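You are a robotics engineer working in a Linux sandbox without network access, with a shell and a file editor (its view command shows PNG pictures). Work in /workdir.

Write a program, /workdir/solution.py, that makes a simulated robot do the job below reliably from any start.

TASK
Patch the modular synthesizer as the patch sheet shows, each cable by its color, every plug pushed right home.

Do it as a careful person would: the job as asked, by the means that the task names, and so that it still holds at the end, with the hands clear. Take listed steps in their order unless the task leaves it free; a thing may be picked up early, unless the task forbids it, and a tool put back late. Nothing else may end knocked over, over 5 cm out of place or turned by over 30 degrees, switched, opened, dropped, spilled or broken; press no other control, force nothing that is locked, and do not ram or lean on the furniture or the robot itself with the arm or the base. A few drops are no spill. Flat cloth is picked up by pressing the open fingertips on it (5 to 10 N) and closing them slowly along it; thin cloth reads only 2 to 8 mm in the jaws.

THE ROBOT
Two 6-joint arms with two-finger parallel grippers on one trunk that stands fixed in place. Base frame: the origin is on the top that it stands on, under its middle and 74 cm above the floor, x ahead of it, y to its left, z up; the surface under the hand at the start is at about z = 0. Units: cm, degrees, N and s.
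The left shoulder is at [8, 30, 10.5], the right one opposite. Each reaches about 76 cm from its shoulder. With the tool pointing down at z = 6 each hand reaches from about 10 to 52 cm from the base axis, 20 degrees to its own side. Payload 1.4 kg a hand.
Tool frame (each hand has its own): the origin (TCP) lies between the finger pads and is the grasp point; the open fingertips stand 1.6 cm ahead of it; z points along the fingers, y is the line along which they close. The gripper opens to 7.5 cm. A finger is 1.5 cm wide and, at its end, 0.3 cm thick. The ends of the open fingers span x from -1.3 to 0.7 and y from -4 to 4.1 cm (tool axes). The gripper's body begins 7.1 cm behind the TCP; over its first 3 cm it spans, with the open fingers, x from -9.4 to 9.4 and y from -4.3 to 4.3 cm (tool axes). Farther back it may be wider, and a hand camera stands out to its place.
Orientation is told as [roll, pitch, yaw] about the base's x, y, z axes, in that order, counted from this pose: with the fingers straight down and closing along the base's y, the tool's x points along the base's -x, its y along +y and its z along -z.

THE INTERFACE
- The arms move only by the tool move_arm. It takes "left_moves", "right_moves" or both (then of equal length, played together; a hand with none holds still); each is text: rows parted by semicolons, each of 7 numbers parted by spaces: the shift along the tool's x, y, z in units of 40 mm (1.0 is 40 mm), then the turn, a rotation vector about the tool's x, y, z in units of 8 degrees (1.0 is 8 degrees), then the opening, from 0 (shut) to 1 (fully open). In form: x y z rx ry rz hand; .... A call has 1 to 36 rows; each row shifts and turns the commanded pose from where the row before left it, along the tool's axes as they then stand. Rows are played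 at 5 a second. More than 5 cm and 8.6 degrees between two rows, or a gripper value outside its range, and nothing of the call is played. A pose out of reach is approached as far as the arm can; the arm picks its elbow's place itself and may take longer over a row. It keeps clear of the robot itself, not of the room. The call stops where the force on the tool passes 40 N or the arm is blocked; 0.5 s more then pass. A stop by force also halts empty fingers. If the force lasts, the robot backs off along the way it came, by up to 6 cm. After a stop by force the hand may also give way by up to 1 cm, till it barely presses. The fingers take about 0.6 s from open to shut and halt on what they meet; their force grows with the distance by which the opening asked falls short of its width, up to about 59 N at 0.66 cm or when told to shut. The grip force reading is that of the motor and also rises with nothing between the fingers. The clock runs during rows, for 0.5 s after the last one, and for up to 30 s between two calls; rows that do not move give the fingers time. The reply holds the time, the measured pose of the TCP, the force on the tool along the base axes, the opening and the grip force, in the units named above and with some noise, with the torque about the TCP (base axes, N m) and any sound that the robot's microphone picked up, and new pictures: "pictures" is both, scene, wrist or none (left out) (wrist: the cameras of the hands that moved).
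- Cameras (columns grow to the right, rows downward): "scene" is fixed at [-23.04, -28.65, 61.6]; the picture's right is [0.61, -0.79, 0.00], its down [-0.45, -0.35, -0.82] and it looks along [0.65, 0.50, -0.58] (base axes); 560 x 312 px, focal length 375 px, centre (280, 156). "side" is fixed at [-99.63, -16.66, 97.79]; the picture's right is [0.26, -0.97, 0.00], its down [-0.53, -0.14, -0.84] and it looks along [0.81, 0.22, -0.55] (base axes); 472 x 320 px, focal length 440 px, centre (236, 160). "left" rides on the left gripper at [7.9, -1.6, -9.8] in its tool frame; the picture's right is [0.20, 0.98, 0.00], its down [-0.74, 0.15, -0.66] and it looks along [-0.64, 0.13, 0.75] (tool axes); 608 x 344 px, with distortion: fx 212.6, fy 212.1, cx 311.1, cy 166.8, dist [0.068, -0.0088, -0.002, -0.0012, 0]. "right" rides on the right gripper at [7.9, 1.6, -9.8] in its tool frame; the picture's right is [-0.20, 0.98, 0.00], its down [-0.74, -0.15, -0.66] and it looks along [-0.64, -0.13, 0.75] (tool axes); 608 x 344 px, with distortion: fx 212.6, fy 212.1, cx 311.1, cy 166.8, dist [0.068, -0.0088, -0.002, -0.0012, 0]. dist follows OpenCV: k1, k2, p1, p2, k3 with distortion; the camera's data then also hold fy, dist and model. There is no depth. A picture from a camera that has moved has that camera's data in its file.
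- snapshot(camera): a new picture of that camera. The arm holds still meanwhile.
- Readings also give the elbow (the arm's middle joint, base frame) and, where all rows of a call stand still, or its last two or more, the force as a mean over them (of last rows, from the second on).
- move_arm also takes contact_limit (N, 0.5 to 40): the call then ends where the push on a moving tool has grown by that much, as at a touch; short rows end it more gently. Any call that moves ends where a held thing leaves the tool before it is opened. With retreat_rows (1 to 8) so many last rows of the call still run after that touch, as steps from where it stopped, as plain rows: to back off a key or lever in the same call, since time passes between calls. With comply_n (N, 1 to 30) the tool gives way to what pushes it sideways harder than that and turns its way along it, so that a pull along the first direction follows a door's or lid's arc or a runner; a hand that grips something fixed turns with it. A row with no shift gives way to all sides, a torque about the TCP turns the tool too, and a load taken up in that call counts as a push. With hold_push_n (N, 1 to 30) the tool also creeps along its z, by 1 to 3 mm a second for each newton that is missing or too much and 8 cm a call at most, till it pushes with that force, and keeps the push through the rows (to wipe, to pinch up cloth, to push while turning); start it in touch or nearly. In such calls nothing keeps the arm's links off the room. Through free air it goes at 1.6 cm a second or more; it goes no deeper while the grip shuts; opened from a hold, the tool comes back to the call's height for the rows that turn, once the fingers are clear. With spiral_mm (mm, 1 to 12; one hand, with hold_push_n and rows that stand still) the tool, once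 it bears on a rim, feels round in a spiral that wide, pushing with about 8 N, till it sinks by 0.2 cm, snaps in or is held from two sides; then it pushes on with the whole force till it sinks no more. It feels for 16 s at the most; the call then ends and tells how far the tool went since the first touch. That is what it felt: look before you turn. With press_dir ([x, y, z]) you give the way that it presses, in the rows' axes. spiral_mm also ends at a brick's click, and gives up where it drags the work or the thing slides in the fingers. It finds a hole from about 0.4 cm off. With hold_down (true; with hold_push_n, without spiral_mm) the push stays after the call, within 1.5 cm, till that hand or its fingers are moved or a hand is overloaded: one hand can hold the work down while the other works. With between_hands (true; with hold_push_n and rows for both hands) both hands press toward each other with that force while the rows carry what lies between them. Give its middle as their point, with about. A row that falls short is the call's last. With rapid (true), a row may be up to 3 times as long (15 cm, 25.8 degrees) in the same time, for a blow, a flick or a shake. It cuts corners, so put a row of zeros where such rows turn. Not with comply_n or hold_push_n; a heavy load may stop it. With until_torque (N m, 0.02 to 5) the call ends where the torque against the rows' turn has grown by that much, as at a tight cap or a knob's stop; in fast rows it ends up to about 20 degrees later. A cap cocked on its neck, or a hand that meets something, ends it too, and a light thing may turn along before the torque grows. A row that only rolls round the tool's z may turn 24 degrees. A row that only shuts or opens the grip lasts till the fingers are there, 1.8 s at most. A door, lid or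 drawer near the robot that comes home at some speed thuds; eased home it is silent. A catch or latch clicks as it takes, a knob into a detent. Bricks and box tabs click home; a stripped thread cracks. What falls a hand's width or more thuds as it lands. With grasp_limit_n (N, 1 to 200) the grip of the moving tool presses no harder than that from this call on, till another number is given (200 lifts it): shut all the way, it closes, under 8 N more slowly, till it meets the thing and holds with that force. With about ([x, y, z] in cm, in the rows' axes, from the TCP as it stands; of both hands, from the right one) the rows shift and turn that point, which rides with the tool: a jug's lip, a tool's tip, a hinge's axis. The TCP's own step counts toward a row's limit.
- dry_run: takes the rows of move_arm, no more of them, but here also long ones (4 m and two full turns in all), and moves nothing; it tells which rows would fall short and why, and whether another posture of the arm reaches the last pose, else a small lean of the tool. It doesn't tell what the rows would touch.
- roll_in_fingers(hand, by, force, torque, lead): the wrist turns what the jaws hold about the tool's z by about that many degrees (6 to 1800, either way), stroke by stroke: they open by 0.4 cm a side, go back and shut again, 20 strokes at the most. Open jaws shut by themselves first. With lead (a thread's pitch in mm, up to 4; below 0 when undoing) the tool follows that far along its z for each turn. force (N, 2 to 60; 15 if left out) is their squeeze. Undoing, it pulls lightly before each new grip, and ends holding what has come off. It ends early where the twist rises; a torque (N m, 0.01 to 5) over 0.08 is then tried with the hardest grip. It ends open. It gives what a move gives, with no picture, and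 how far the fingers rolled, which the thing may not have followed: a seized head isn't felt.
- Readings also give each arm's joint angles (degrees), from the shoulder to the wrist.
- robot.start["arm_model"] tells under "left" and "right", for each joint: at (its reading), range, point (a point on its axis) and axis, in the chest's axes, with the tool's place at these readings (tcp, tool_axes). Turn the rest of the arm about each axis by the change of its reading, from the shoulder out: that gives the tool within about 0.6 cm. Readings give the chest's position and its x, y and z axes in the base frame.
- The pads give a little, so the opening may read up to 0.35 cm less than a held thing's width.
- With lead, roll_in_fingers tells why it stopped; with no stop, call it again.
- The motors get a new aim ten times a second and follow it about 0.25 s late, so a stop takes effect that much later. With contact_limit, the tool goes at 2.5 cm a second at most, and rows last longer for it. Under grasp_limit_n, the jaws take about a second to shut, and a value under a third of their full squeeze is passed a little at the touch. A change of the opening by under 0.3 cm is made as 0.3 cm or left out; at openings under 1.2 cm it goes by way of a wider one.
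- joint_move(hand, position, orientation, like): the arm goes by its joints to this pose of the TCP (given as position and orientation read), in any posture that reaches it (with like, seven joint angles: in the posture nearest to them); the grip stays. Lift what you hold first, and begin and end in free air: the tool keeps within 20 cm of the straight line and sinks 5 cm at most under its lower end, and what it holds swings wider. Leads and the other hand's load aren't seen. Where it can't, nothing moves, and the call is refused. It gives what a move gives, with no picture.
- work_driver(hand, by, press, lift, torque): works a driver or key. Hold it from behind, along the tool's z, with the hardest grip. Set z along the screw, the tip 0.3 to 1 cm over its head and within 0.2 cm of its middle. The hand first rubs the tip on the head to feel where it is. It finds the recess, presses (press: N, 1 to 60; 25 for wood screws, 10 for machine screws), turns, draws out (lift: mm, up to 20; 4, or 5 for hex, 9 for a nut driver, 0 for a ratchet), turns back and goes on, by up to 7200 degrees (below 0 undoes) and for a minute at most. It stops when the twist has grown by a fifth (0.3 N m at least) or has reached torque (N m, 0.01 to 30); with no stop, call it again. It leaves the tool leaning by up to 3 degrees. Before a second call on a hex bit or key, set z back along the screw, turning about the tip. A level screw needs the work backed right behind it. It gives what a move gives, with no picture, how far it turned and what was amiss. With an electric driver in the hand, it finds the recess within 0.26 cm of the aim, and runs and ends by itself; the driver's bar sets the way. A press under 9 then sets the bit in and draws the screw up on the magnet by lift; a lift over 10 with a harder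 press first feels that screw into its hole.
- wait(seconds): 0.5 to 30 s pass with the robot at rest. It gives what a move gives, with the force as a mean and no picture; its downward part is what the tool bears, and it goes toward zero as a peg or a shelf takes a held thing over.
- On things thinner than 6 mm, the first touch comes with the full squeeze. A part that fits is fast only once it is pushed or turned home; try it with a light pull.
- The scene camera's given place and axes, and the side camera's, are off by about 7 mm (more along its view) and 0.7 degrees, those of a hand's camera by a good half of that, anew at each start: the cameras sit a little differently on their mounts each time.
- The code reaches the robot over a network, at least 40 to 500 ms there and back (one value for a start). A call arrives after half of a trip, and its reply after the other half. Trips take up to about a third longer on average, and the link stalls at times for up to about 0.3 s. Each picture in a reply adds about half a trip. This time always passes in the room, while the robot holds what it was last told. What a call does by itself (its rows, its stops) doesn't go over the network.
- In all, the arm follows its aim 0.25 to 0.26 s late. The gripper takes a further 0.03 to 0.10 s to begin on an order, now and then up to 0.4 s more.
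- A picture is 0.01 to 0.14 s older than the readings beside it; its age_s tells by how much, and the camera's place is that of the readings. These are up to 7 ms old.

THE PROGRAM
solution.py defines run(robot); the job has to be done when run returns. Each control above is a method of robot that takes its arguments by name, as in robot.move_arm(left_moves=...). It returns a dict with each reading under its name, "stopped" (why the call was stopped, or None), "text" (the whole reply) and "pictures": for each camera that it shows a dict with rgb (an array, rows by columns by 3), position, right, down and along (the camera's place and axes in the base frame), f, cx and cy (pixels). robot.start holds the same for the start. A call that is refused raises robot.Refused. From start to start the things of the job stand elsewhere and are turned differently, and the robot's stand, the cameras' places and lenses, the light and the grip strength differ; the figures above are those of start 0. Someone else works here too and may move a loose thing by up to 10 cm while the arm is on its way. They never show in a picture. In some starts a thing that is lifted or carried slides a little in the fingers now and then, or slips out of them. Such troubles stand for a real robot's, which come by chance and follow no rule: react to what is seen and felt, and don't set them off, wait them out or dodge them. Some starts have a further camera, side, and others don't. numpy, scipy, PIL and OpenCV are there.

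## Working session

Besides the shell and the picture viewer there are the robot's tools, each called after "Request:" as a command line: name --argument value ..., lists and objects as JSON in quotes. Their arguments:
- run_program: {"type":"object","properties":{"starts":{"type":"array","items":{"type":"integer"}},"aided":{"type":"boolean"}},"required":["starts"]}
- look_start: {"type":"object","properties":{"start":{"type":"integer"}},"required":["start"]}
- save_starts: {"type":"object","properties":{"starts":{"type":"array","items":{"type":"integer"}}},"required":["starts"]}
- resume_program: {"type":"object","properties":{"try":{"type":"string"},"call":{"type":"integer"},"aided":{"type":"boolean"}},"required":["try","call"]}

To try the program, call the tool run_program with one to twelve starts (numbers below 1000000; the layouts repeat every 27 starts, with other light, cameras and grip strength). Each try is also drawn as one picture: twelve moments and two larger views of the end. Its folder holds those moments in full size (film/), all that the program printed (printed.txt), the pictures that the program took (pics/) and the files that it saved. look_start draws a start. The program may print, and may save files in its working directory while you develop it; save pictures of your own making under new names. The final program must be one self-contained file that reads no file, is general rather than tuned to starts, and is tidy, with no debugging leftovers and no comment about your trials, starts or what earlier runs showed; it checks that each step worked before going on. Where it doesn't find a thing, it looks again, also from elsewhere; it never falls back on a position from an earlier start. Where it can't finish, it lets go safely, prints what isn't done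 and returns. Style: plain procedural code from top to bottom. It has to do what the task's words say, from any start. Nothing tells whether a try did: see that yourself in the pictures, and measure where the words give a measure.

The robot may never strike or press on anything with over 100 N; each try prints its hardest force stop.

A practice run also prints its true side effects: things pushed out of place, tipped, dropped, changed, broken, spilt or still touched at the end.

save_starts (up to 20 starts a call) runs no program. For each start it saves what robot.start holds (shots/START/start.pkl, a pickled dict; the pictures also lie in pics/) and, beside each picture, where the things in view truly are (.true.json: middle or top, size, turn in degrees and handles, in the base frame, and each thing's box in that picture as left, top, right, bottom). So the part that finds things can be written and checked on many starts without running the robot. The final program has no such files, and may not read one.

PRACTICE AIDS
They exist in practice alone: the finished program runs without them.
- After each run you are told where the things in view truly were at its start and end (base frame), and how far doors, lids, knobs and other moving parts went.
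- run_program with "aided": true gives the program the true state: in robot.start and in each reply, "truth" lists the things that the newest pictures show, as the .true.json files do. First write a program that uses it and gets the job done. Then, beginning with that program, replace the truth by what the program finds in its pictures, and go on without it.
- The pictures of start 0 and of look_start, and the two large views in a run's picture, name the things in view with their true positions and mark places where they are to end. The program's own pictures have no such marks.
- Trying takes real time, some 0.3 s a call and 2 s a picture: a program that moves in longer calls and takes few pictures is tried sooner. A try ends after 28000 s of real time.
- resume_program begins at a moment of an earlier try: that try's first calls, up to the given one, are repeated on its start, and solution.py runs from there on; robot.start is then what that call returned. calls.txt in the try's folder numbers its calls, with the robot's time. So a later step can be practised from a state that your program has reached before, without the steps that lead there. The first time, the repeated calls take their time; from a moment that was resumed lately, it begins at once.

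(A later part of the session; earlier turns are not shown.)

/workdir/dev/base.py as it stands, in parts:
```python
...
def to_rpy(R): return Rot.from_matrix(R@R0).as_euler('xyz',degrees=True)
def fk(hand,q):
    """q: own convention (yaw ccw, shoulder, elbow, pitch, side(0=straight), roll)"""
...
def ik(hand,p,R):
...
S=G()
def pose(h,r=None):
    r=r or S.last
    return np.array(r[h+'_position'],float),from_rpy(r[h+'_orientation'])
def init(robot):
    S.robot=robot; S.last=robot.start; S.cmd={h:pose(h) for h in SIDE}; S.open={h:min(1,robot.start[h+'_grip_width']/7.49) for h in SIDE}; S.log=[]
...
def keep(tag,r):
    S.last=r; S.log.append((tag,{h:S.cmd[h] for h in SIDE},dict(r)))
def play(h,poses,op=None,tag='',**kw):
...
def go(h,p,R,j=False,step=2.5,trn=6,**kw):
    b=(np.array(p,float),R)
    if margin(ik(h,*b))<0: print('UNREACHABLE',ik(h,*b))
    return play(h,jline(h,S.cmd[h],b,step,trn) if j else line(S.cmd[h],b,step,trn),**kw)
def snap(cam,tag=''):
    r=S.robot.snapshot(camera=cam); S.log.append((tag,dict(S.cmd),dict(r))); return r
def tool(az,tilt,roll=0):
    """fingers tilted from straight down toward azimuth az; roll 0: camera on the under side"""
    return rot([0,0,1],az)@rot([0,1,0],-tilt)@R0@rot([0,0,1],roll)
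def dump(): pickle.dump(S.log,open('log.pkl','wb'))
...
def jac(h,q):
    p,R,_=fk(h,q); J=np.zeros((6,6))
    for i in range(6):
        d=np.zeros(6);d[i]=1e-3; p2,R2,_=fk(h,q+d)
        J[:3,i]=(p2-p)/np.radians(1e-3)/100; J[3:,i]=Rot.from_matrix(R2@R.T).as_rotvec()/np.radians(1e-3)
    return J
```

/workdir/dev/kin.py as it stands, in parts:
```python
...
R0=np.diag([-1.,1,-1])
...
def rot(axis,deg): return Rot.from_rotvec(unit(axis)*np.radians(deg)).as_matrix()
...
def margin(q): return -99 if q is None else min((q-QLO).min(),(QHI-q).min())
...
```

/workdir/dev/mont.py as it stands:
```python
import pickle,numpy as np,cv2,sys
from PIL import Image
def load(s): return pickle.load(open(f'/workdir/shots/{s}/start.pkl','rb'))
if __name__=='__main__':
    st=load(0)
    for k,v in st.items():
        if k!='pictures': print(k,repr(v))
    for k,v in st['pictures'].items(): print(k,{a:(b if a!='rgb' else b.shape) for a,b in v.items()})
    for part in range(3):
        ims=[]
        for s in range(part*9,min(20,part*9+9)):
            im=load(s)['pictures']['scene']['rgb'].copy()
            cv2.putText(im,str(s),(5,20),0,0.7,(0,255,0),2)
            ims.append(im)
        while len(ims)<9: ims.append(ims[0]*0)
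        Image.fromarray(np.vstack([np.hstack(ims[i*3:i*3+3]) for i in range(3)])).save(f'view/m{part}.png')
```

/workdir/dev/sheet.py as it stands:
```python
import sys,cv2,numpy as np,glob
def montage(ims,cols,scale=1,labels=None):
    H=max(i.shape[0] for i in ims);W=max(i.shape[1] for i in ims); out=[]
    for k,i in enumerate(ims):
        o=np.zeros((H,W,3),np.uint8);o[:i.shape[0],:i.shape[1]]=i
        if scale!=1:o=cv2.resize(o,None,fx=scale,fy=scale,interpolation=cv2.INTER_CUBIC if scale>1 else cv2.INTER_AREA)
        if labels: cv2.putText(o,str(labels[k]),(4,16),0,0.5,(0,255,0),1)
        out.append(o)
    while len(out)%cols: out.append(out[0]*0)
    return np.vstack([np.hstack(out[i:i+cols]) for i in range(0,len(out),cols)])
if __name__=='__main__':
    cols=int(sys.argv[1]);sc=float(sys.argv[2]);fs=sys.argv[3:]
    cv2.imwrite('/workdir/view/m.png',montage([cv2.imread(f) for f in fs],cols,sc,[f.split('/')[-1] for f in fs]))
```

View /workdir/view/lay0.png

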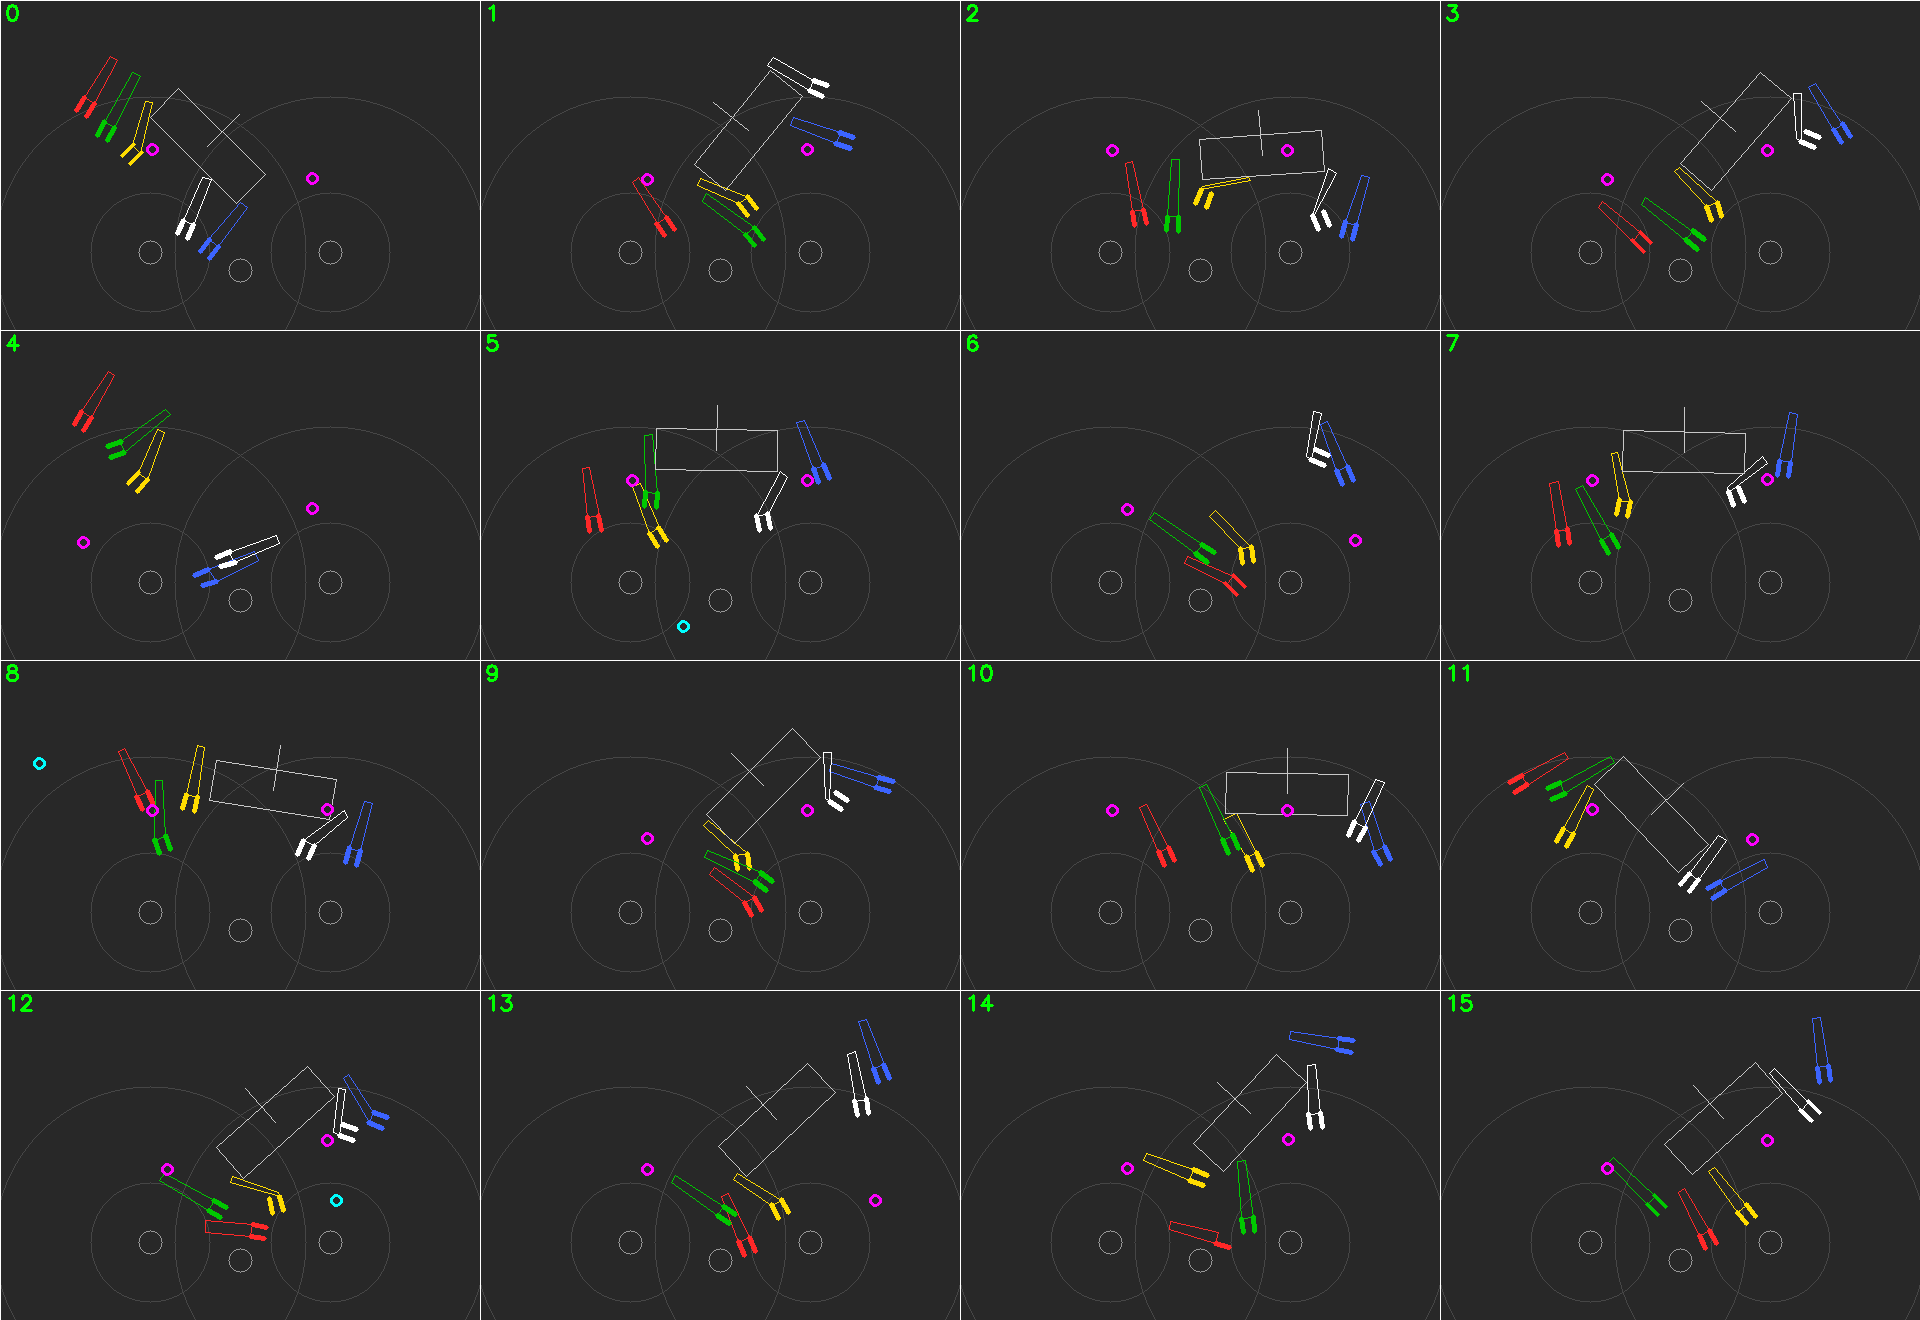

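View /workdir/view/lay1.png

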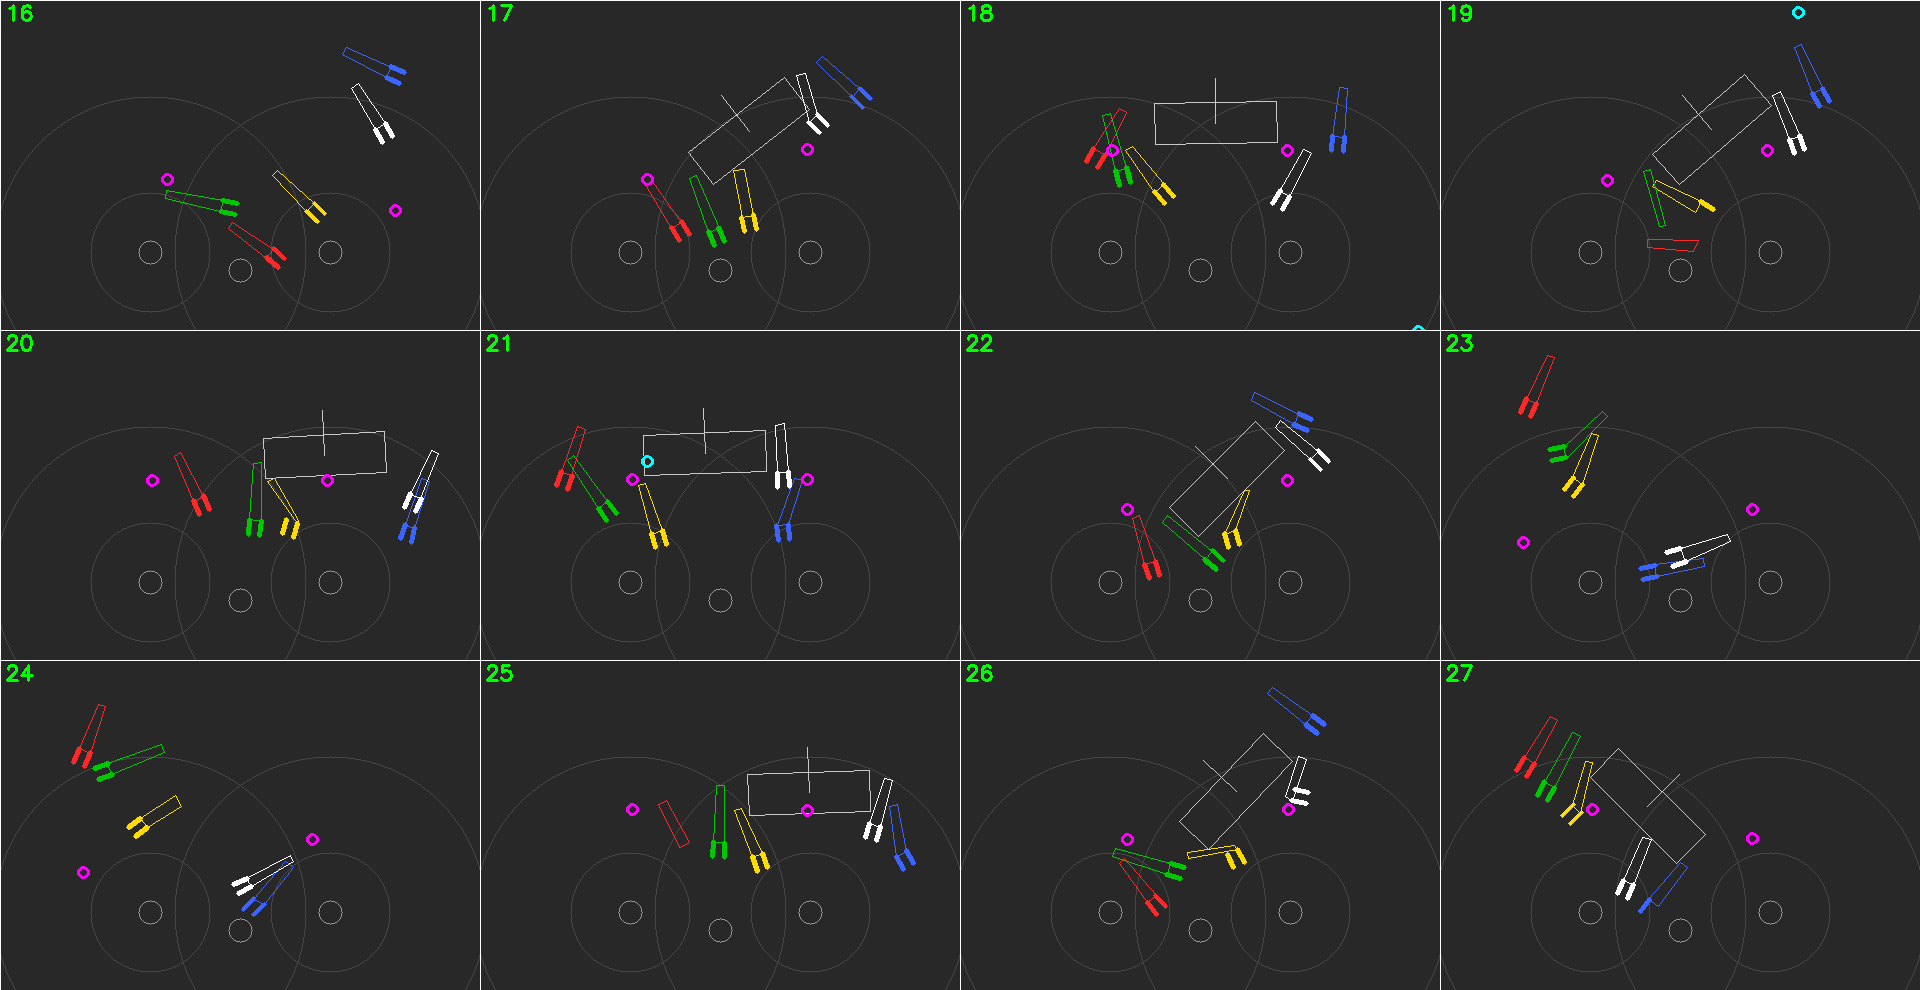

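```bash
cd /workdir && cat dev/fing.py; cat > dev/e11.py <<'E'
def run(robot):
    init(robot)
    h='left'
    # green plug of start 5 at (33.3,21.1), tip toward -x
    go(h,[36,22,16],tool(0,30),j=True,pictures='wrist',tag='a')
    for z in (9,6.5,5):
        R=tool(-10,42); cam=np.array([29.5,22.5,z]); go(h,cam-R@[7.9,-1.6,-9.8],R,j=True,pictures='wrist',tag='close')
    go(h,[36,22,16],tool(0,30),j=True)
    R=tool(-35,35)
    for op in (1,0.7,0.4,0.16,0):
        go(h,[50,4,12],R,j=True,op=op); play(h,[S.cmd[h]]*3,pictures='wrist',tag='fing')
    R=tool(-35,75)
    for op in (1,0.4):
        go(h,[55,2,16],R,j=True,op=op); play(h,[S.cmd[h]]*3,pictures='wrist',tag='fing')
    dump()
E
cat dev/base.py dev/e11.py > solution.py
```

```text
import numpy as np,cv2,pickle
from kin import *
from mont import load
np.set_printoptions(suppress=True,linewidth=200,precision=3)
for s in (5,0,1,2):
  st=load(s)
  for h in SIDE:
    c=st['pictures'][h]; p=np.array(st[h+'_position']);R=from_rpy(st[h+'_orientation'])
    cp=R.T@(c['position']-p); C=R.T@np.c_[c['right'],c['down'],c['along']]
    print(s,h,cp,C.T.ravel(),c['f'],c['cx'],c['cy'],c['dist'],c['rgb'].shape)
st=load(5);h='left';c=st['pictures'][h]; p=np.array(st[h+'_position']);R=from_rpy(st[h+'_orientation'])
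cp=R.T@(c['position']-p); C=R.T@np.c_[c['right'],c['down'],c['along']]
K=np.array([[c['f'],0,c['cx']],[0,c['fy'],c['cy']],[0,0,1]])
def ray(u): x=cv2.undistortPoints(np.array([[u]],float),K,c['dist'])[0,0]; return unit(C@[*x,1])
def tri(a,b,sg):
    A=np.zeros((3,3));B=np.zeros(3)
    for u,w in((a,7.5),(b,1.23)):
        d=ray(u);o=cp-[0,sg*w/2,0];M=np.eye(3)-np.outer(d,d);A+=M;B+=M@o
    return np.linalg.solve(A,B)
for n,a,b,sg in [('tipL',(251.5,131),(302,139.7),-1),('tipR',(372,151),(324.5,144),1),('outL',(122,246),(228,253.5),-1),('inL',(190,250),(286,259),-1),('kneeR',(450,245),(382,238),1),('topR',(481,299),(399,293),1),('k1L',(228,158),(289,170),-1),('k2L',(137,227),(233,235),-1),('k1R',(392,185),(338,180),1),('padR',(413,254),(339,246),1),('cornerR',(427,278),(347,269),1)]: print(n,tri(a,b,sg))
for u in [(253,140),(245,190),(236,230),(223,288)]: d=ray(u); print('rearL',cp+d*(-3.75-cp[1])/d[1])
for u in [(366,156),(362,175),(359.5,210),(357.5,268)]: d=ray(u); print('rearR',cp+d*(3.75-cp[1])/d[1])
```

Request:
run_program --starts '[5]'

```text
start 5: the program ran to its end; ended at 31 s after 19 calls; force stops 0; side effects: none; picture: runs/017_start5/film.png
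truly, at the start (base frame, cm): yellow patch cable middle [31.2, 25.2, 0.3]; yellow plug middle [20.1, 22.3, 0.6], turned -58.0 degrees; yellow plug middle [22.1, 19.1, 0.6], turned -58.0 degrees; red patch cable middle [36.6, 43.5, 0.3]; red plug middle [25.3, 43.8, 0.6], turned -82.0 degrees; red plug middle [25.8, 40.0, 0.6], turned -82.0 degrees; green patch cable middle [46.0, 23.5, 0.3]; green plug middle [33.6, 24.9, 0.6], turned -95.0 degrees; green plug middle [33.3, 21.1, 0.6], turned -95.0 degrees; blue patch cable middle [52.5, -29.5, 0.3]; blue plug middle [41.4, -32.0, 0.6], turned -67.0 degrees; blue plug middle [42.9, -35.5, 0.6], turned -67.0 degrees; white patch cable middle [36.1, -17.3, 0.3]; white plug middle [25.7, -12.7, 0.6], turned -80.0 degrees; white plug middle [26.4, -16.4, 0.6], turned -80.0 degrees; modular synthesizer middle [49.9, 1.1, 3.2], turned -91.0 degrees
truly, at the end (base frame, cm): yellow patch cable middle [31.2, 25.2, 0.3]; yellow plug middle [20.1, 22.3, 0.6], turned -58.0 degrees; yellow plug middle [22.1, 19.1, 0.6], turned -58.0 degrees; red patch cable middle [36.6, 43.5, 0.3]; red plug middle [25.3, 43.8, 0.6], turned -82.0 degrees; red plug middle [25.8, 40.0, 0.6], turned -82.0 degrees; green patch cable middle [46.0, 23.5, 0.3]; green plug middle [33.3, 21.1, 0.6], turned -95.0 degrees; blue patch cable middle [52.5, -29.5, 0.3]; blue plug middle [41.4, -32.0, 0.6], turned -67.0 degrees; blue plug middle [42.9, -35.5, 0.6], turned -67.0 degrees; white patch cable middle [36.1, -17.3, 0.3]; white plug middle [25.7, -12.7, 0.6], turned -80.0 degrees; white plug middle [26.4, -16.4, 0.6], turned -80.0 degrees; patch sheet middle [66.4, 0.0, 13.3], turned -90.0 degrees; modular synthesizer middle [49.9, 1.1, 3.2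], turned -91.0 degrees
```

```bash
cd /workdir && python3 dev/sheet.py 3 0.9 $(ls runs/017_start5/pics/*left.png | sed -n '2,10p')
```

```text
(no output)
```

View /workdir/view/m.png

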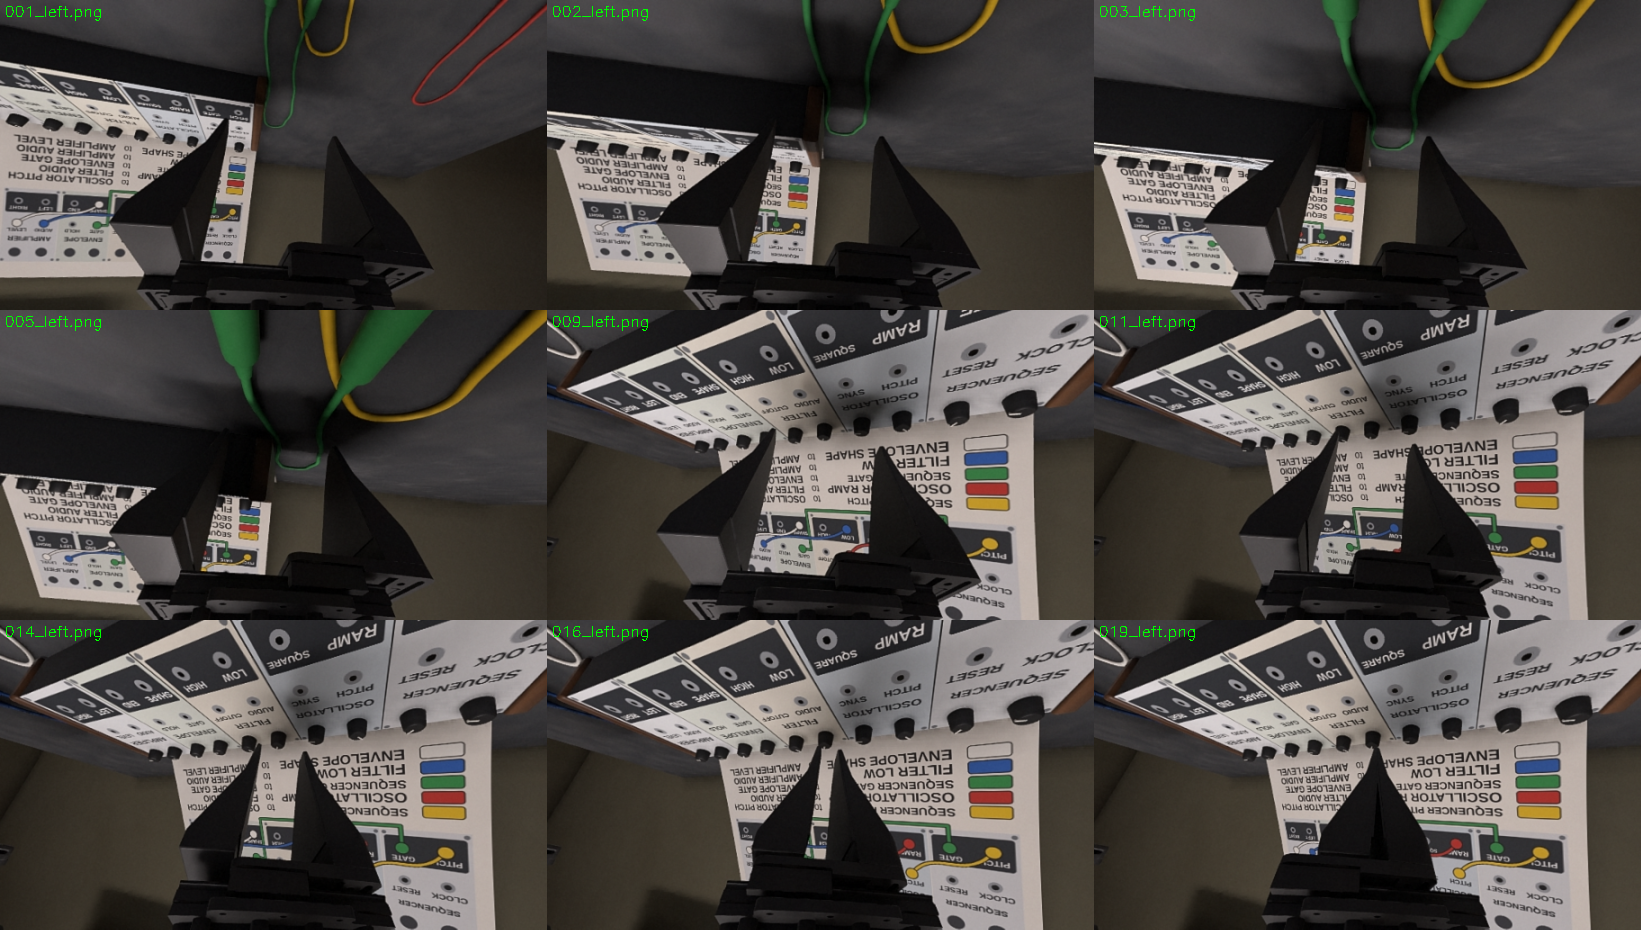

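```bash
cd /workdir && python3 - <<'E'
import cv2,numpy as np
g=lambda i:(255*(i/255.)**0.7).astype(np.uint8)
P='runs/009_start5/pics/'
a=cv2.imread(P+'031_right.png')[70:200,230:390]; b=cv2.imread(P+'037_right.png')[70:260,260:360]; c=cv2.imread(P+'049_right.png')[60:250,260:360]; d=cv2.imread(P+'055_right.png')[0:120,120:280]
z=lambda i,s:g(cv2.resize(i,None,fx=s,fy=s,interpolation=cv2.INTER_CUBIC))
im=np.zeros((1000,1640,3),np.uint8)
A=z(a,4);im[:520,:640]=A; D=z(d,4); im[520:1000,:640]=D; im[:950,640:1140]=z(b,5); im[:950,1140:1640]=z(c,5)
cv2.imwrite('view/m.png',im)
E
```

```text
(no output)
```

View /workdir/view/m.png

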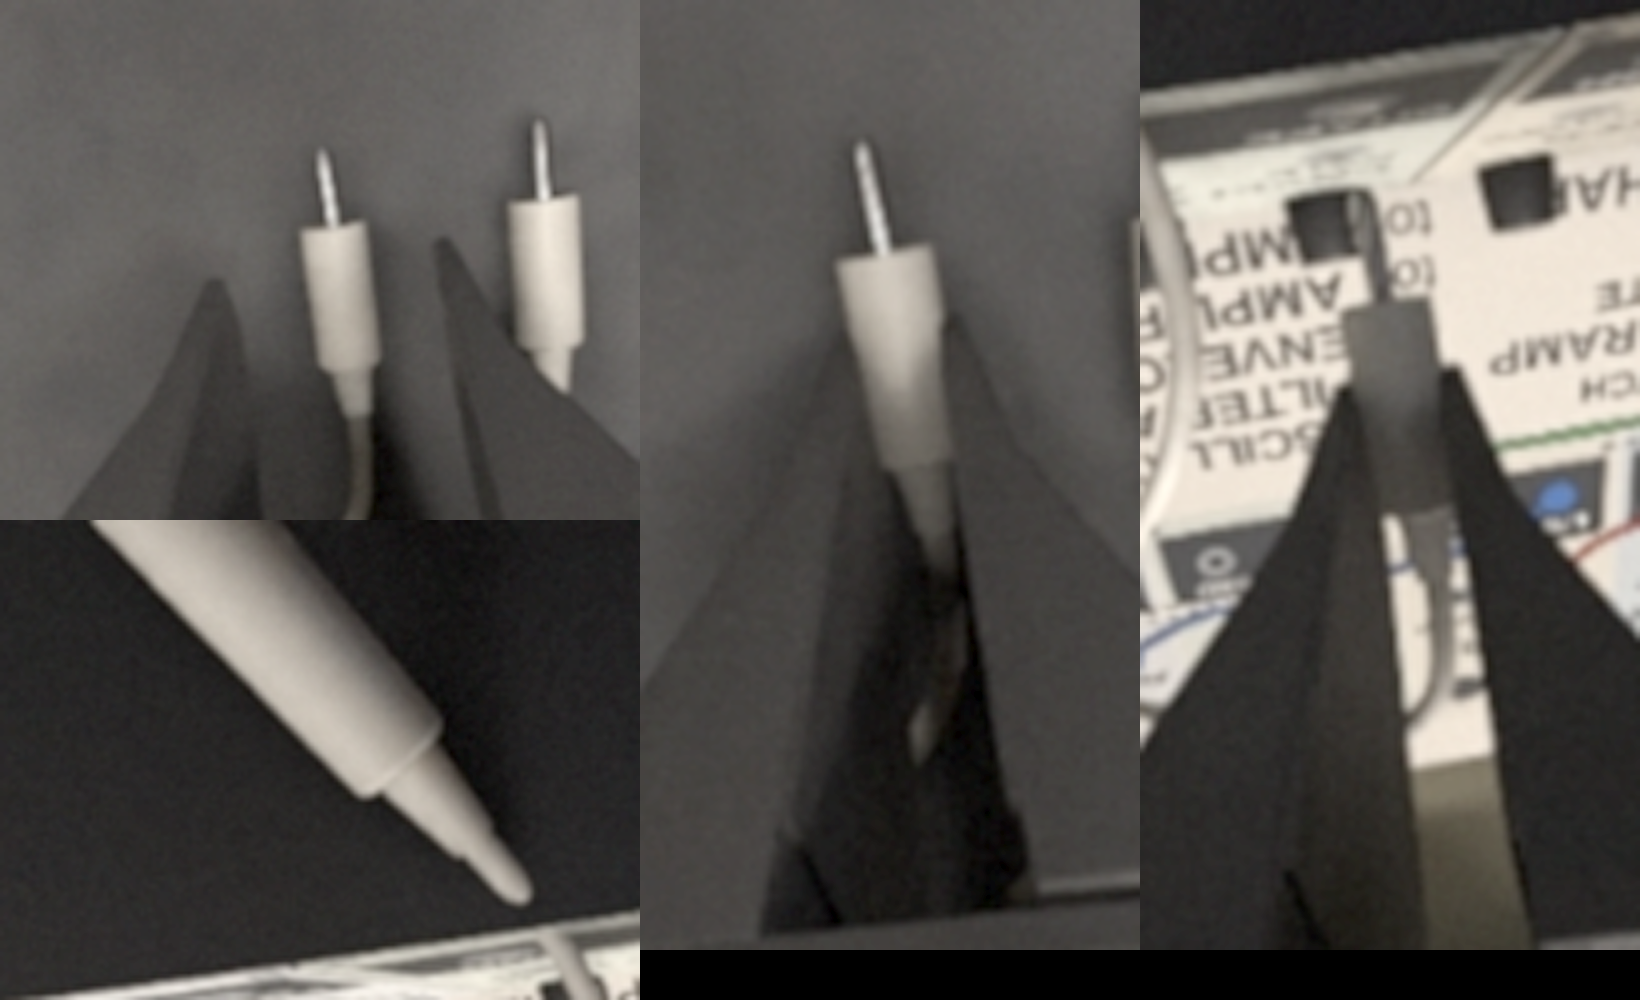

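```bash
cd /workdir
cat > dev/e8.py <<'E'
K=np.array([80,80,80,10,10,10.])
def goq(h,q,n=1,**k):
    q0=ik(h,*S.cmd[h]); return play(h,[fk(h,q0+(q-q0)*i/n)[:2] for i in range(1,n+1)],**k)
def run(robot):
    init(robot)
    np.set_printoptions(suppress=True,precision=1,linewidth=200)
    h='right'
    for rr,tilt,hp in ((55,14,0),(55,25,0),(22,44,0),(55,25,1),(46,40,1)):
        az=-22; P=np.array([6+rr*math.cos(math.radians(az)),-30+rr*math.sin(math.radians(az)),0]); R=tool(az,tilt)
        r=robot.joint_move(hand=h,position=list(P+[0,0,5]),orientation=list(to_rpy(R))); keep('jm',r); S.cmd[h]=(P+[0,0,5],R)
        go(h,P+[0,0,4],R,op=0); r=go(h,P+[0,0,0],R,step=0.5)
        q0=ik(h,*pose(h)); J=jac(h,q0); print(q0)
        for F in (12,16,19,22,25,28,31,34):
            qc=q0+np.degrees(J.T@[0,0,-F,0,0,0]/K)
            kw=dict(hold_push_n=min(F,30),press_dir=list(fk(h,qc)[1].T@[0,0,-1])) if hp else {}
            r=goq(h,qc,n=3,**kw)
            if not r['stopped']: p,R2=pose(h); r=goq(h,qc,n=5,**kw)
            q=ik(h,p,R2)
            print(rr,tilt,hp,F,'z',p[2],'lag',q-qc,'dp',round(np.linalg.norm(S.cmd[h][0]-p),1),'rot',round(np.degrees(Rot.from_matrix(R2@S.cmd[h][1].T).magnitude()),1),r[h+'_contact_force'][2],(r['stopped'] or '')[:50])
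            if r['stopped']: S.cmd[h]=pose(h); break
        goq(h,q0,n=7); go(h,P+[0,0,5],R)
E
cat dev/base.py dev/e8.py > solution.py
```

```text
(no output)
```

Request:
run_program --starts '[5]'

```text
start 5: the program crashed; ended at 0 s after 1 calls; force stops 0; side effects: none; picture: runs/018_start5/film.png
truly, at the start (base frame, cm): yellow patch cable middle [31.2, 25.2, 0.3]; yellow plug middle [20.1, 22.3, 0.6], turned -58.0 degrees; yellow plug middle [22.1, 19.1, 0.6], turned -58.0 degrees; red patch cable middle [36.6, 43.5, 0.3]; red plug middle [25.3, 43.8, 0.6], turned -82.0 degrees; red plug middle [25.8, 40.0, 0.6], turned -82.0 degrees; green patch cable middle [46.0, 23.5, 0.3]; green plug middle [33.6, 24.9, 0.6], turned -95.0 degrees; green plug middle [33.3, 21.1, 0.6], turned -95.0 degrees; blue patch cable middle [52.5, -29.5, 0.3]; blue plug middle [41.4, -32.0, 0.6], turned -67.0 degrees; blue plug middle [42.9, -35.5, 0.6], turned -67.0 degrees; white patch cable middle [36.1, -17.3, 0.3]; white plug middle [25.7, -12.7, 0.6], turned -80.0 degrees; white plug middle [26.4, -16.4, 0.6], turned -80.0 degrees; modular synthesizer middle [49.9, 1.1, 3.2], turned -91.0 degrees
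truly, at the end (base frame, cm): yellow patch cable middle [31.2, 25.2, 0.3]; yellow plug middle [20.1, 22.3, 0.6], turned -58.0 degrees; yellow plug middle [22.1, 19.1, 0.6], turned -58.0 degrees; red patch cable middle [36.6, 43.5, 0.3]; red plug middle [25.3, 43.8, 0.6], turned -82.0 degrees; red plug middle [25.8, 40.0, 0.6], turned -82.0 degrees; green patch cable middle [46.0, 23.5, 0.3]; green plug middle [33.6, 24.9, 0.6], turned -95.0 degrees; green plug middle [33.3, 21.1, 0.6], turned -95.0 degrees; blue patch cable middle [52.5, -29.5, 0.3]; blue plug middle [41.4, -32.0, 0.6], turned -67.0 degrees; blue plug middle [42.9, -35.5, 0.6], turned -67.0 degrees; white patch cable middle [36.1, -17.3, 0.3]; white plug middle [25.7, -12.7, 0.6], turned -80.0 degrees; white plug middle [26.4, -16.4, 0.6], turned -80.0 degrees; modular synthesizer middle [49.9, 1.1, 3.2], turned -91.0 degrees
Traceback (most recent call last):
  File "solution.py", line 101, in run
    r=robot.joint_move(hand=h,position=list(P+[0,0,5]),orientation=list(to_rpy(R))); keep('jm',r); S.cmd[h]=(P+[0,0,5],R)
Refused: it found no way there; nothing moved
```

```bash
cd /workdir/dev && cat > t7.py <<'E'
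from kin import *
np.set_printoptions(suppress=True,linewidth=220,precision=1)
K=np.array([80,80,80,10,10,10.])
def tool(az,tilt,roll=0): return rot([0,0,1],az)@rot([0,1,0],-tilt)@R0@rot([0,0,1],roll)
for z in (8.3,1.2):
 for r in (30,38,46,50,54,58,62):
  for tilt in (0,10,15,20,25,30,35):
    q=ik('right',np.array([6+r,-30,z]),tool(0,tilt))
    if margin(q)<0: continue
    d=np.degrees(jac('right',q).T@[0,0,-25,0,0,0]/K); p2,R2,_=fk('right',q+d)
    if tilt in(10,20,25,30,35) and (z>5 or r>50): print(z,r,tilt,q[1:4],'lag25',d[1:4],'dp',round(np.linalg.norm(p2-[6+r,-30,z]),1),'rot',round(d[1:4].sum(),1),round(margin(q+d)))
E
python3 t7.py
```

```text
8.3 30 10 [  7.1 105.7  57.2] lag25 [ 5.   4.4 -0.2] dp 4.8 rot 9.2 31
8.3 30 20 [ -2. 116.  46.] lag25 [5.  5.2 5.8] dp 7.3 rot 16.0 36
8.3 30 25 [ -6.4 121.1  40.3] lag25 [5.  5.5 8.8] dp 8.8 rot 19.4 39
8.3 30 30 [-10.7 126.2  34.5] lag25 [ 5.   5.9 11.8] dp 10.3 rot 22.7 42
8.3 30 35 [-14.9 131.3  28.6] lag25 [ 5.   6.2 14.6] dp 11.9 rot 25.8 37
8.3 38 10 [24.6 83.2 62.2] lag25 [ 6.4  4.5 -0.2] dp 6.3 rot 10.7 26
8.3 38 20 [15.3 96.7 48.1] lag25 [6.4 5.2 5.8] dp 8.4 rot 17.5 34
8.3 38 25 [ 10.9 103.1  41. ] lag25 [6.4 5.5 8.8] dp 9.8 rot 20.8 38
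8.3 38 30 [  6.9 109.3  33.9] lag25 [ 6.4  5.9 11.8] dp 11.3 rot 24.1 42
8.3 38 35 [  3.1 115.3  26.6] lag25 [ 6.4  6.2 14.6] dp 12.9 rot 27.2 47
8.3 46 10 [46.9 47.2 75.8] lag25 [ 7.9  4.4 -0.2] dp 8.0 rot 12.1 12
8.3 46 20 [33.8 70.1 56.1] lag25 [7.9 5.2 5.8] dp 9.9 rot 19.0 26
8.3 46 25 [28.7 79.  47.3] lag25 [7.9 5.6 8.8] dp 11.2 rot 22.3 32
8.3 46 30 [24.1 87.1 38.8] lag25 [ 7.9  5.9 11.8] dp 12.7 rot 25.6 37
8.3 46 35 [20.1 94.6 30.3] lag25 [ 7.9  6.3 14.6] dp 14.2 rot 28.7 43
8.3 50 20 [45.8 50.  64.2] lag25 [8.6 5.2 5.8] dp 10.7 rot 19.6 18
8.3 50 25 [39.  62.6 53.4] lag25 [8.6 5.6 8.8] dp 12.0 rot 23.0 26
8.3 50 30 [33.6 72.9 43.5] lag25 [ 8.6  6.  11.8] dp 13.5 rot 26.3 33
8.3 50 35 [29.  81.8 34.2] lag25 [ 8.6  6.3 14.6] dp 15.0 rot 29.5 39
8.3 54 25 [53.8 36.6 64.6] lag25 [9.3 5.5 8.8] dp 12.8 rot 23.6 15
8.3 54 30 [45.  53.9 51.1] lag25 [ 9.3  6.  11.8] dp 14.3 rot 27.0 25
8.3 54 35 [39.  66.  40.1] lag25 [ 9.3  6.3 14.6] dp 15.9 rot 30.2 33
8.3 58 35 [52.3 42.6 50.1] lag25 [10.   6.3 14.6] dp 16.7 rot 30.9 23
1.2 54 20 [59.4 41.3 59.3] lag25 [9.3 5.2 5.8] dp 12.5 rot 20.4 23
1.2 54 25 [51.6 56.8 46.6] lag25 [9.3 5.6 8.8] dp 13.8 rot 23.8 33
1.2 54 30 [46.  68.3 35.7] lag25 [ 9.3  5.9 11.8] dp 15.3 rot 27.0 41
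1.2 54 35 [41.6 77.8 25.5] lag25 [ 9.3  6.2 14.6] dp 16.8 rot 30.1 48
1.2 58 30 [58.8 45.  46.3] lag25 [10.   6.  11.8] dp 16.2 rot 27.8 30
1.2 58 35 [52.  59.3 33.7] lag25 [10.   6.3 14.6] dp 17.8 rot 30.9 40
1.2 62 35 [71.1 22.7 51.2] lag25 [10.7  6.3 14.6] dp 18.5 rot 31.6 13
```

```bash
cd /workdir && sed -i 's/((55,14,0),(55,25,0),(22,44,0),(55,25,1),(46,40,1))/((53,24,0),(50,16,0),(53,24,1),(46,40,1),(24,44,0))/' dev/e8.py && python3 - <<'E'
s=open('/workdir/dev/e8.py').read()
s=s.replace("        r=robot.joint_move(","        go(h,P+[0,0,5],R,j=True)\n        r=robot.joint_move(")
open('/workdir/dev/e8.py','w').write(s)
E
cat dev/base.py dev/e8.py > solution.py
```

```text
(no output)
```

Request:
run_program --starts '[5]'

```text
start 5: the program ran to its end; ended at 152 s after 94 calls; force stops 0; side effects: none; picture: runs/019_start5/film.png
truly, at the start (base frame, cm): yellow patch cable middle [31.2, 25.2, 0.3]; yellow plug middle [20.1, 22.3, 0.6], turned -58.0 degrees; yellow plug middle [22.1, 19.1, 0.6], turned -58.0 degrees; red patch cable middle [36.6, 43.5, 0.3]; red plug middle [25.3, 43.8, 0.6], turned -82.0 degrees; red plug middle [25.8, 40.0, 0.6], turned -82.0 degrees; green patch cable middle [46.0, 23.5, 0.3]; green plug middle [33.6, 24.9, 0.6], turned -95.0 degrees; green plug middle [33.3, 21.1, 0.6], turned -95.0 degrees; blue patch cable middle [52.5, -29.5, 0.3]; blue plug middle [41.4, -32.0, 0.6], turned -67.0 degrees; blue plug middle [42.9, -35.5, 0.6], turned -67.0 degrees; white patch cable middle [36.1, -17.3, 0.3]; white plug middle [25.7, -12.7, 0.6], turned -80.0 degrees; white plug middle [26.4, -16.4, 0.6], turned -80.0 degrees; modular synthesizer middle [49.9, 1.1, 3.2], turned -91.0 degrees
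truly, at the end (base frame, cm): yellow patch cable middle [31.2, 25.2, 0.3]; yellow plug middle [20.1, 22.3, 0.6], turned -58.0 degrees; yellow plug middle [22.1, 19.1, 0.6], turned -58.0 degrees; red patch cable middle [36.6, 43.5, 0.3]; red plug middle [25.3, 43.8, 0.6], turned -82.0 degrees; red plug middle [25.8, 40.0, 0.6], turned -82.0 degrees; green patch cable middle [46.0, 23.5, 0.3]; green plug middle [33.6, 24.9, 0.6], turned -95.0 degrees; green plug middle [33.3, 21.1, 0.6], turned -95.0 degrees; blue patch cable middle [52.5, -29.5, 0.3]; blue plug middle [41.4, -32.0, 0.6], turned -67.0 degrees; blue plug middle [42.9, -35.5, 0.6], turned -67.0 degrees; white patch cable middle [36.1, -17.3, 0.3]; white plug middle [25.7, -12.7, 0.6], turned -80.0 degrees; white plug middle [26.4, -16.4, 0.6], turned -80.0 degrees; modular synthesizer middle [49.9, 1.1, 3.2], turned -91.0 degrees
14.2 18.0 
53 24 1 19 z 1.05 lag [-0.  -6.8 -3.9 -6.1 -0.3  0.1] dp 9.9 rot 16.9 21.0 
53 24 1 22 z 0.97 lag [ 0.  -7.8 -4.7 -6.9 -0.3  0.2] dp 11.3 rot 19.3 23.2 
53 24 1 25 z 0.29 lag [ 0.  -8.2 -5.2 -7.6 -0.3  0.3] dp 12.1 rot 21.0 26.1 
53 24 1 28 z 0.29 lag [ 0.  -9.3 -5.9 -8.6 -0.3  0.3] dp 13.6 rot 23.8 5.7 stopped in row 3 (right hand): the arm was blocked
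[-21.8  22.3 111.2   6.   -0.3   0.5]
46 40 1 12 z 0.73 lag [ 0.1 -3.2 -2.8 -8.2 -0.2  0.2] dp 7.7 rot 14.3 14.5 
46 40 1 16 z 0.59 lag [  0.1  -4.4  -3.8 -10.6  -0.1   0.2] dp 10.1 rot 18.8 18.3 
46 40 1 19 z 0.51 lag [ -0.   -5.4  -4.5 -12.5  -0.3   0.2] dp 11.9 rot 22.3 19.4 
46 40 1 22 z 0.51 lag [ -0.   -6.3  -5.2 -14.6  -0.3   0.2] dp 13.8 rot 26.1 5.8 stopped in row 3 (right hand): the arm was blocked
[-21.7 -30.8 163.3   3.3   0.4   0.7]
24 44 0 12 z 0.41 lag [ 0.1 -1.2 -2.9 -9.4 -0.2  0.3] dp 6.8 rot 13.5 8.1 
["right hand out of reach, approached as far as the arm can: row 3 (row 3: the arm would meet the robot's body; short by 0.5 cm and 1.0 degrees)"]
24 44 0 16 z 0.3 lag [ -0.1  -1.7  -3.9 -12.4  -0.3   0.4] dp 9.0 rot 18.0 12.4 
["right hand out of reach, approached as far as the arm can: row 1 (row 1: the arm would meet the robot's body; short by 0.6 cm and 1.0 degrees)"]
24 44 0 19 z 0.29 lag [ -0.1  -2.2  -4.6 -14.8  -0.3   0.4] dp 10.7 rot 21.6 10.5 
["right hand out of reach, approached as far as the arm can: row 1 (row 1: the arm would meet the robot's body; short by 0.6 cm and 1.0 degrees)"]
24 44 0 22 z 0.29 lag [ -0.1  -2.6  -5.4 -17.1  -0.3   0.4] dp 12.5 rot 25.2 10.8 
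["right hand out of reach, approached as far as the arm can: row 1 (row 1: the arm would meet the robot's body; short by 0.6 cm and 1.0 degrees)"]
24 44 0 25 z 0.29 lag [ -0.1  -3.1  -6.2 -19.5  -0.3   0.4] dp 14.2 rot 28.8 11.5 
["right hand out of reach, approached as far as the arm can: row 1 (row 1: the arm would meet the robot's body; short by 0.6 cm and 1.0 degrees)"]
24 44 0 28 z 0.29 lag [ -0.1  -3.6  -6.9 -21.8  -0.3   0.4] dp 15.8 rot 32.3 12.1 
["right hand out of reach, approached as far as the arm can: row 1 (row 1: the arm would meet the robot's body; short by 0.6 cm and 1.0 degrees)"]
24 44 0 31 z 0.29 lag [ -0.1  -4.1  -7.7 -24.1  -0.3   0.4] dp 17.5 rot 35.9 10.6 
["right hand out of reach, approached as far as the arm can: row 1 (row 1: the arm would meet the robot's body; short by 0.6 cm and 1.0 degrees)"]
24 44 0 34 z 0.29 lag [ -0.1  -4.5  -8.5 -26.5  -0.3   0.4] dp 19.1 rot 39.5 10.8
```

```bash
cd /workdir && head -20 runs/019_start5/printed.txt
```

```text
[-21.8  48.6  60.7  45.7  -0.4   0.6]
53 24 0 12 z 1.24 lag [ 0.1 -3.9 -2.4 -4.2 -0.2  0.1] dp 6.1 rot 10.5 8.8 
53 24 0 16 z 1.16 lag [ 0.  -5.4 -3.1 -5.6 -0.3  0.2] dp 8.1 rot 14.1 14.0 
53 24 0 19 z 1.08 lag [ 0.  -6.4 -3.8 -6.4 -0.3  0.3] dp 9.5 rot 16.6 17.7 
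53 24 0 22 z 0.96 lag [ 0.  -7.5 -4.3 -7.3 -0.4  0.2] dp 10.9 rot 19.1 19.5 
53 24 0 25 z 0.81 lag [ 0.  -8.6 -4.6 -8.4 -0.3  0.3] dp 12.2 rot 21.6 22.6 
53 24 0 28 z 0.51 lag [ 0.  -9.2 -5.6 -9.1 -0.4  0.3] dp 13.5 rot 23.9 25.0 
53 24 0 31 z 0.22 lag [  0.  -10.2  -5.8 -10.4  -0.4   0.3] dp 14.7 rot 26.5 27.3 
53 24 0 34 z 0.22 lag [  0.  -11.3  -6.4 -11.5  -0.4   0.3] dp 16.1 rot 29.3 5.2 stopped in row 3 (right hand): the arm was blocked
[-21.8  49.5  58.6  55.3  -0.4   0.6]
50 16 0 12 z 1.36 lag [-0.  -4.  -2.3 -1.7 -0.3  0.1] dp 5.1 rot 8.0 11.7 
50 16 0 16 z 1.3 lag [-0.  -5.4 -3.  -2.3 -0.3  0.1] dp 6.7 rot 10.7 14.4 
50 16 0 19 z 1.26 lag [-0.  -6.4 -3.6 -2.7 -0.4  0.1] dp 7.9 rot 12.7 17.2 
50 16 0 22 z 1.22 lag [ 0.  -7.4 -4.1 -3.2 -0.4  0.3] dp 9.1 rot 14.7 20.8 
50 16 0 25 z 1.04 lag [ 0.1 -8.4 -4.3 -3.6 -0.3  0.3] dp 10.1 rot 16.4 23.8 
50 16 0 28 z 0.93 lag [-0.  -9.3 -5.  -3.9 -0.5  0.1] dp 11.2 rot 18.2 27.2 
50 16 0 31 z 0.49 lag [-0.  -9.9 -5.4 -4.4 -0.5  0.3] dp 12.0 rot 19.7 28.9 
50 16 0 34 z 0.49 lag [ -0.  -10.9  -6.   -4.9  -0.5   0.3] dp 13.2 rot 21.8 5.5 stopped in row 3 (right hand): the arm was blocked
[-21.9  49.3  60.4  45.9  -0.3   0.6]
53 24 1 12 z 1.19 lag [ 0.  -4.3 -2.5 -3.9 -0.1  0.2] dp 6.4 rot 10.7 13.6 
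```

```bash
cd /workdir
cat > dev/e12.py <<'E'
def run(robot):
    init(robot)
    np.set_printoptions(suppress=True,precision=1,linewidth=200)
    h='right'
    az=-35; rr=30; P=np.array([6+rr*math.cos(math.radians(az)),-30+rr*math.sin(math.radians(az)),0])
    for roll,tilts in ((180,(10,20,26,30,34,38,42,46)),(0,(30,42,46,50,54))):
      go(h,P+[0,0,8],tool(az,0),j=True,op=0.35)
      for tilt in tilts:
        R=tool(az+(90 if roll else -90),tilt,roll)
        go(h,P+[0,0,5],R,j=True); r=go(h,P+[0,0,-1.8],R,step=0.6)
        p,R2=pose(h); print(roll,tilt,'z',p[2],'tilt',round(math.degrees(math.acos(-R2[2,2])),1),'tip z',round((p+R2@[0,0,1.5])[2],2),r[h+'_contact_force'],r[h+'_torque'])
        if tilt in (38,) : snap('side'); snap('scene')
        go(h,P+[0,0,5],R)
E
cat dev/base.py dev/e12.py > solution.py
```

```text
(no output)
```

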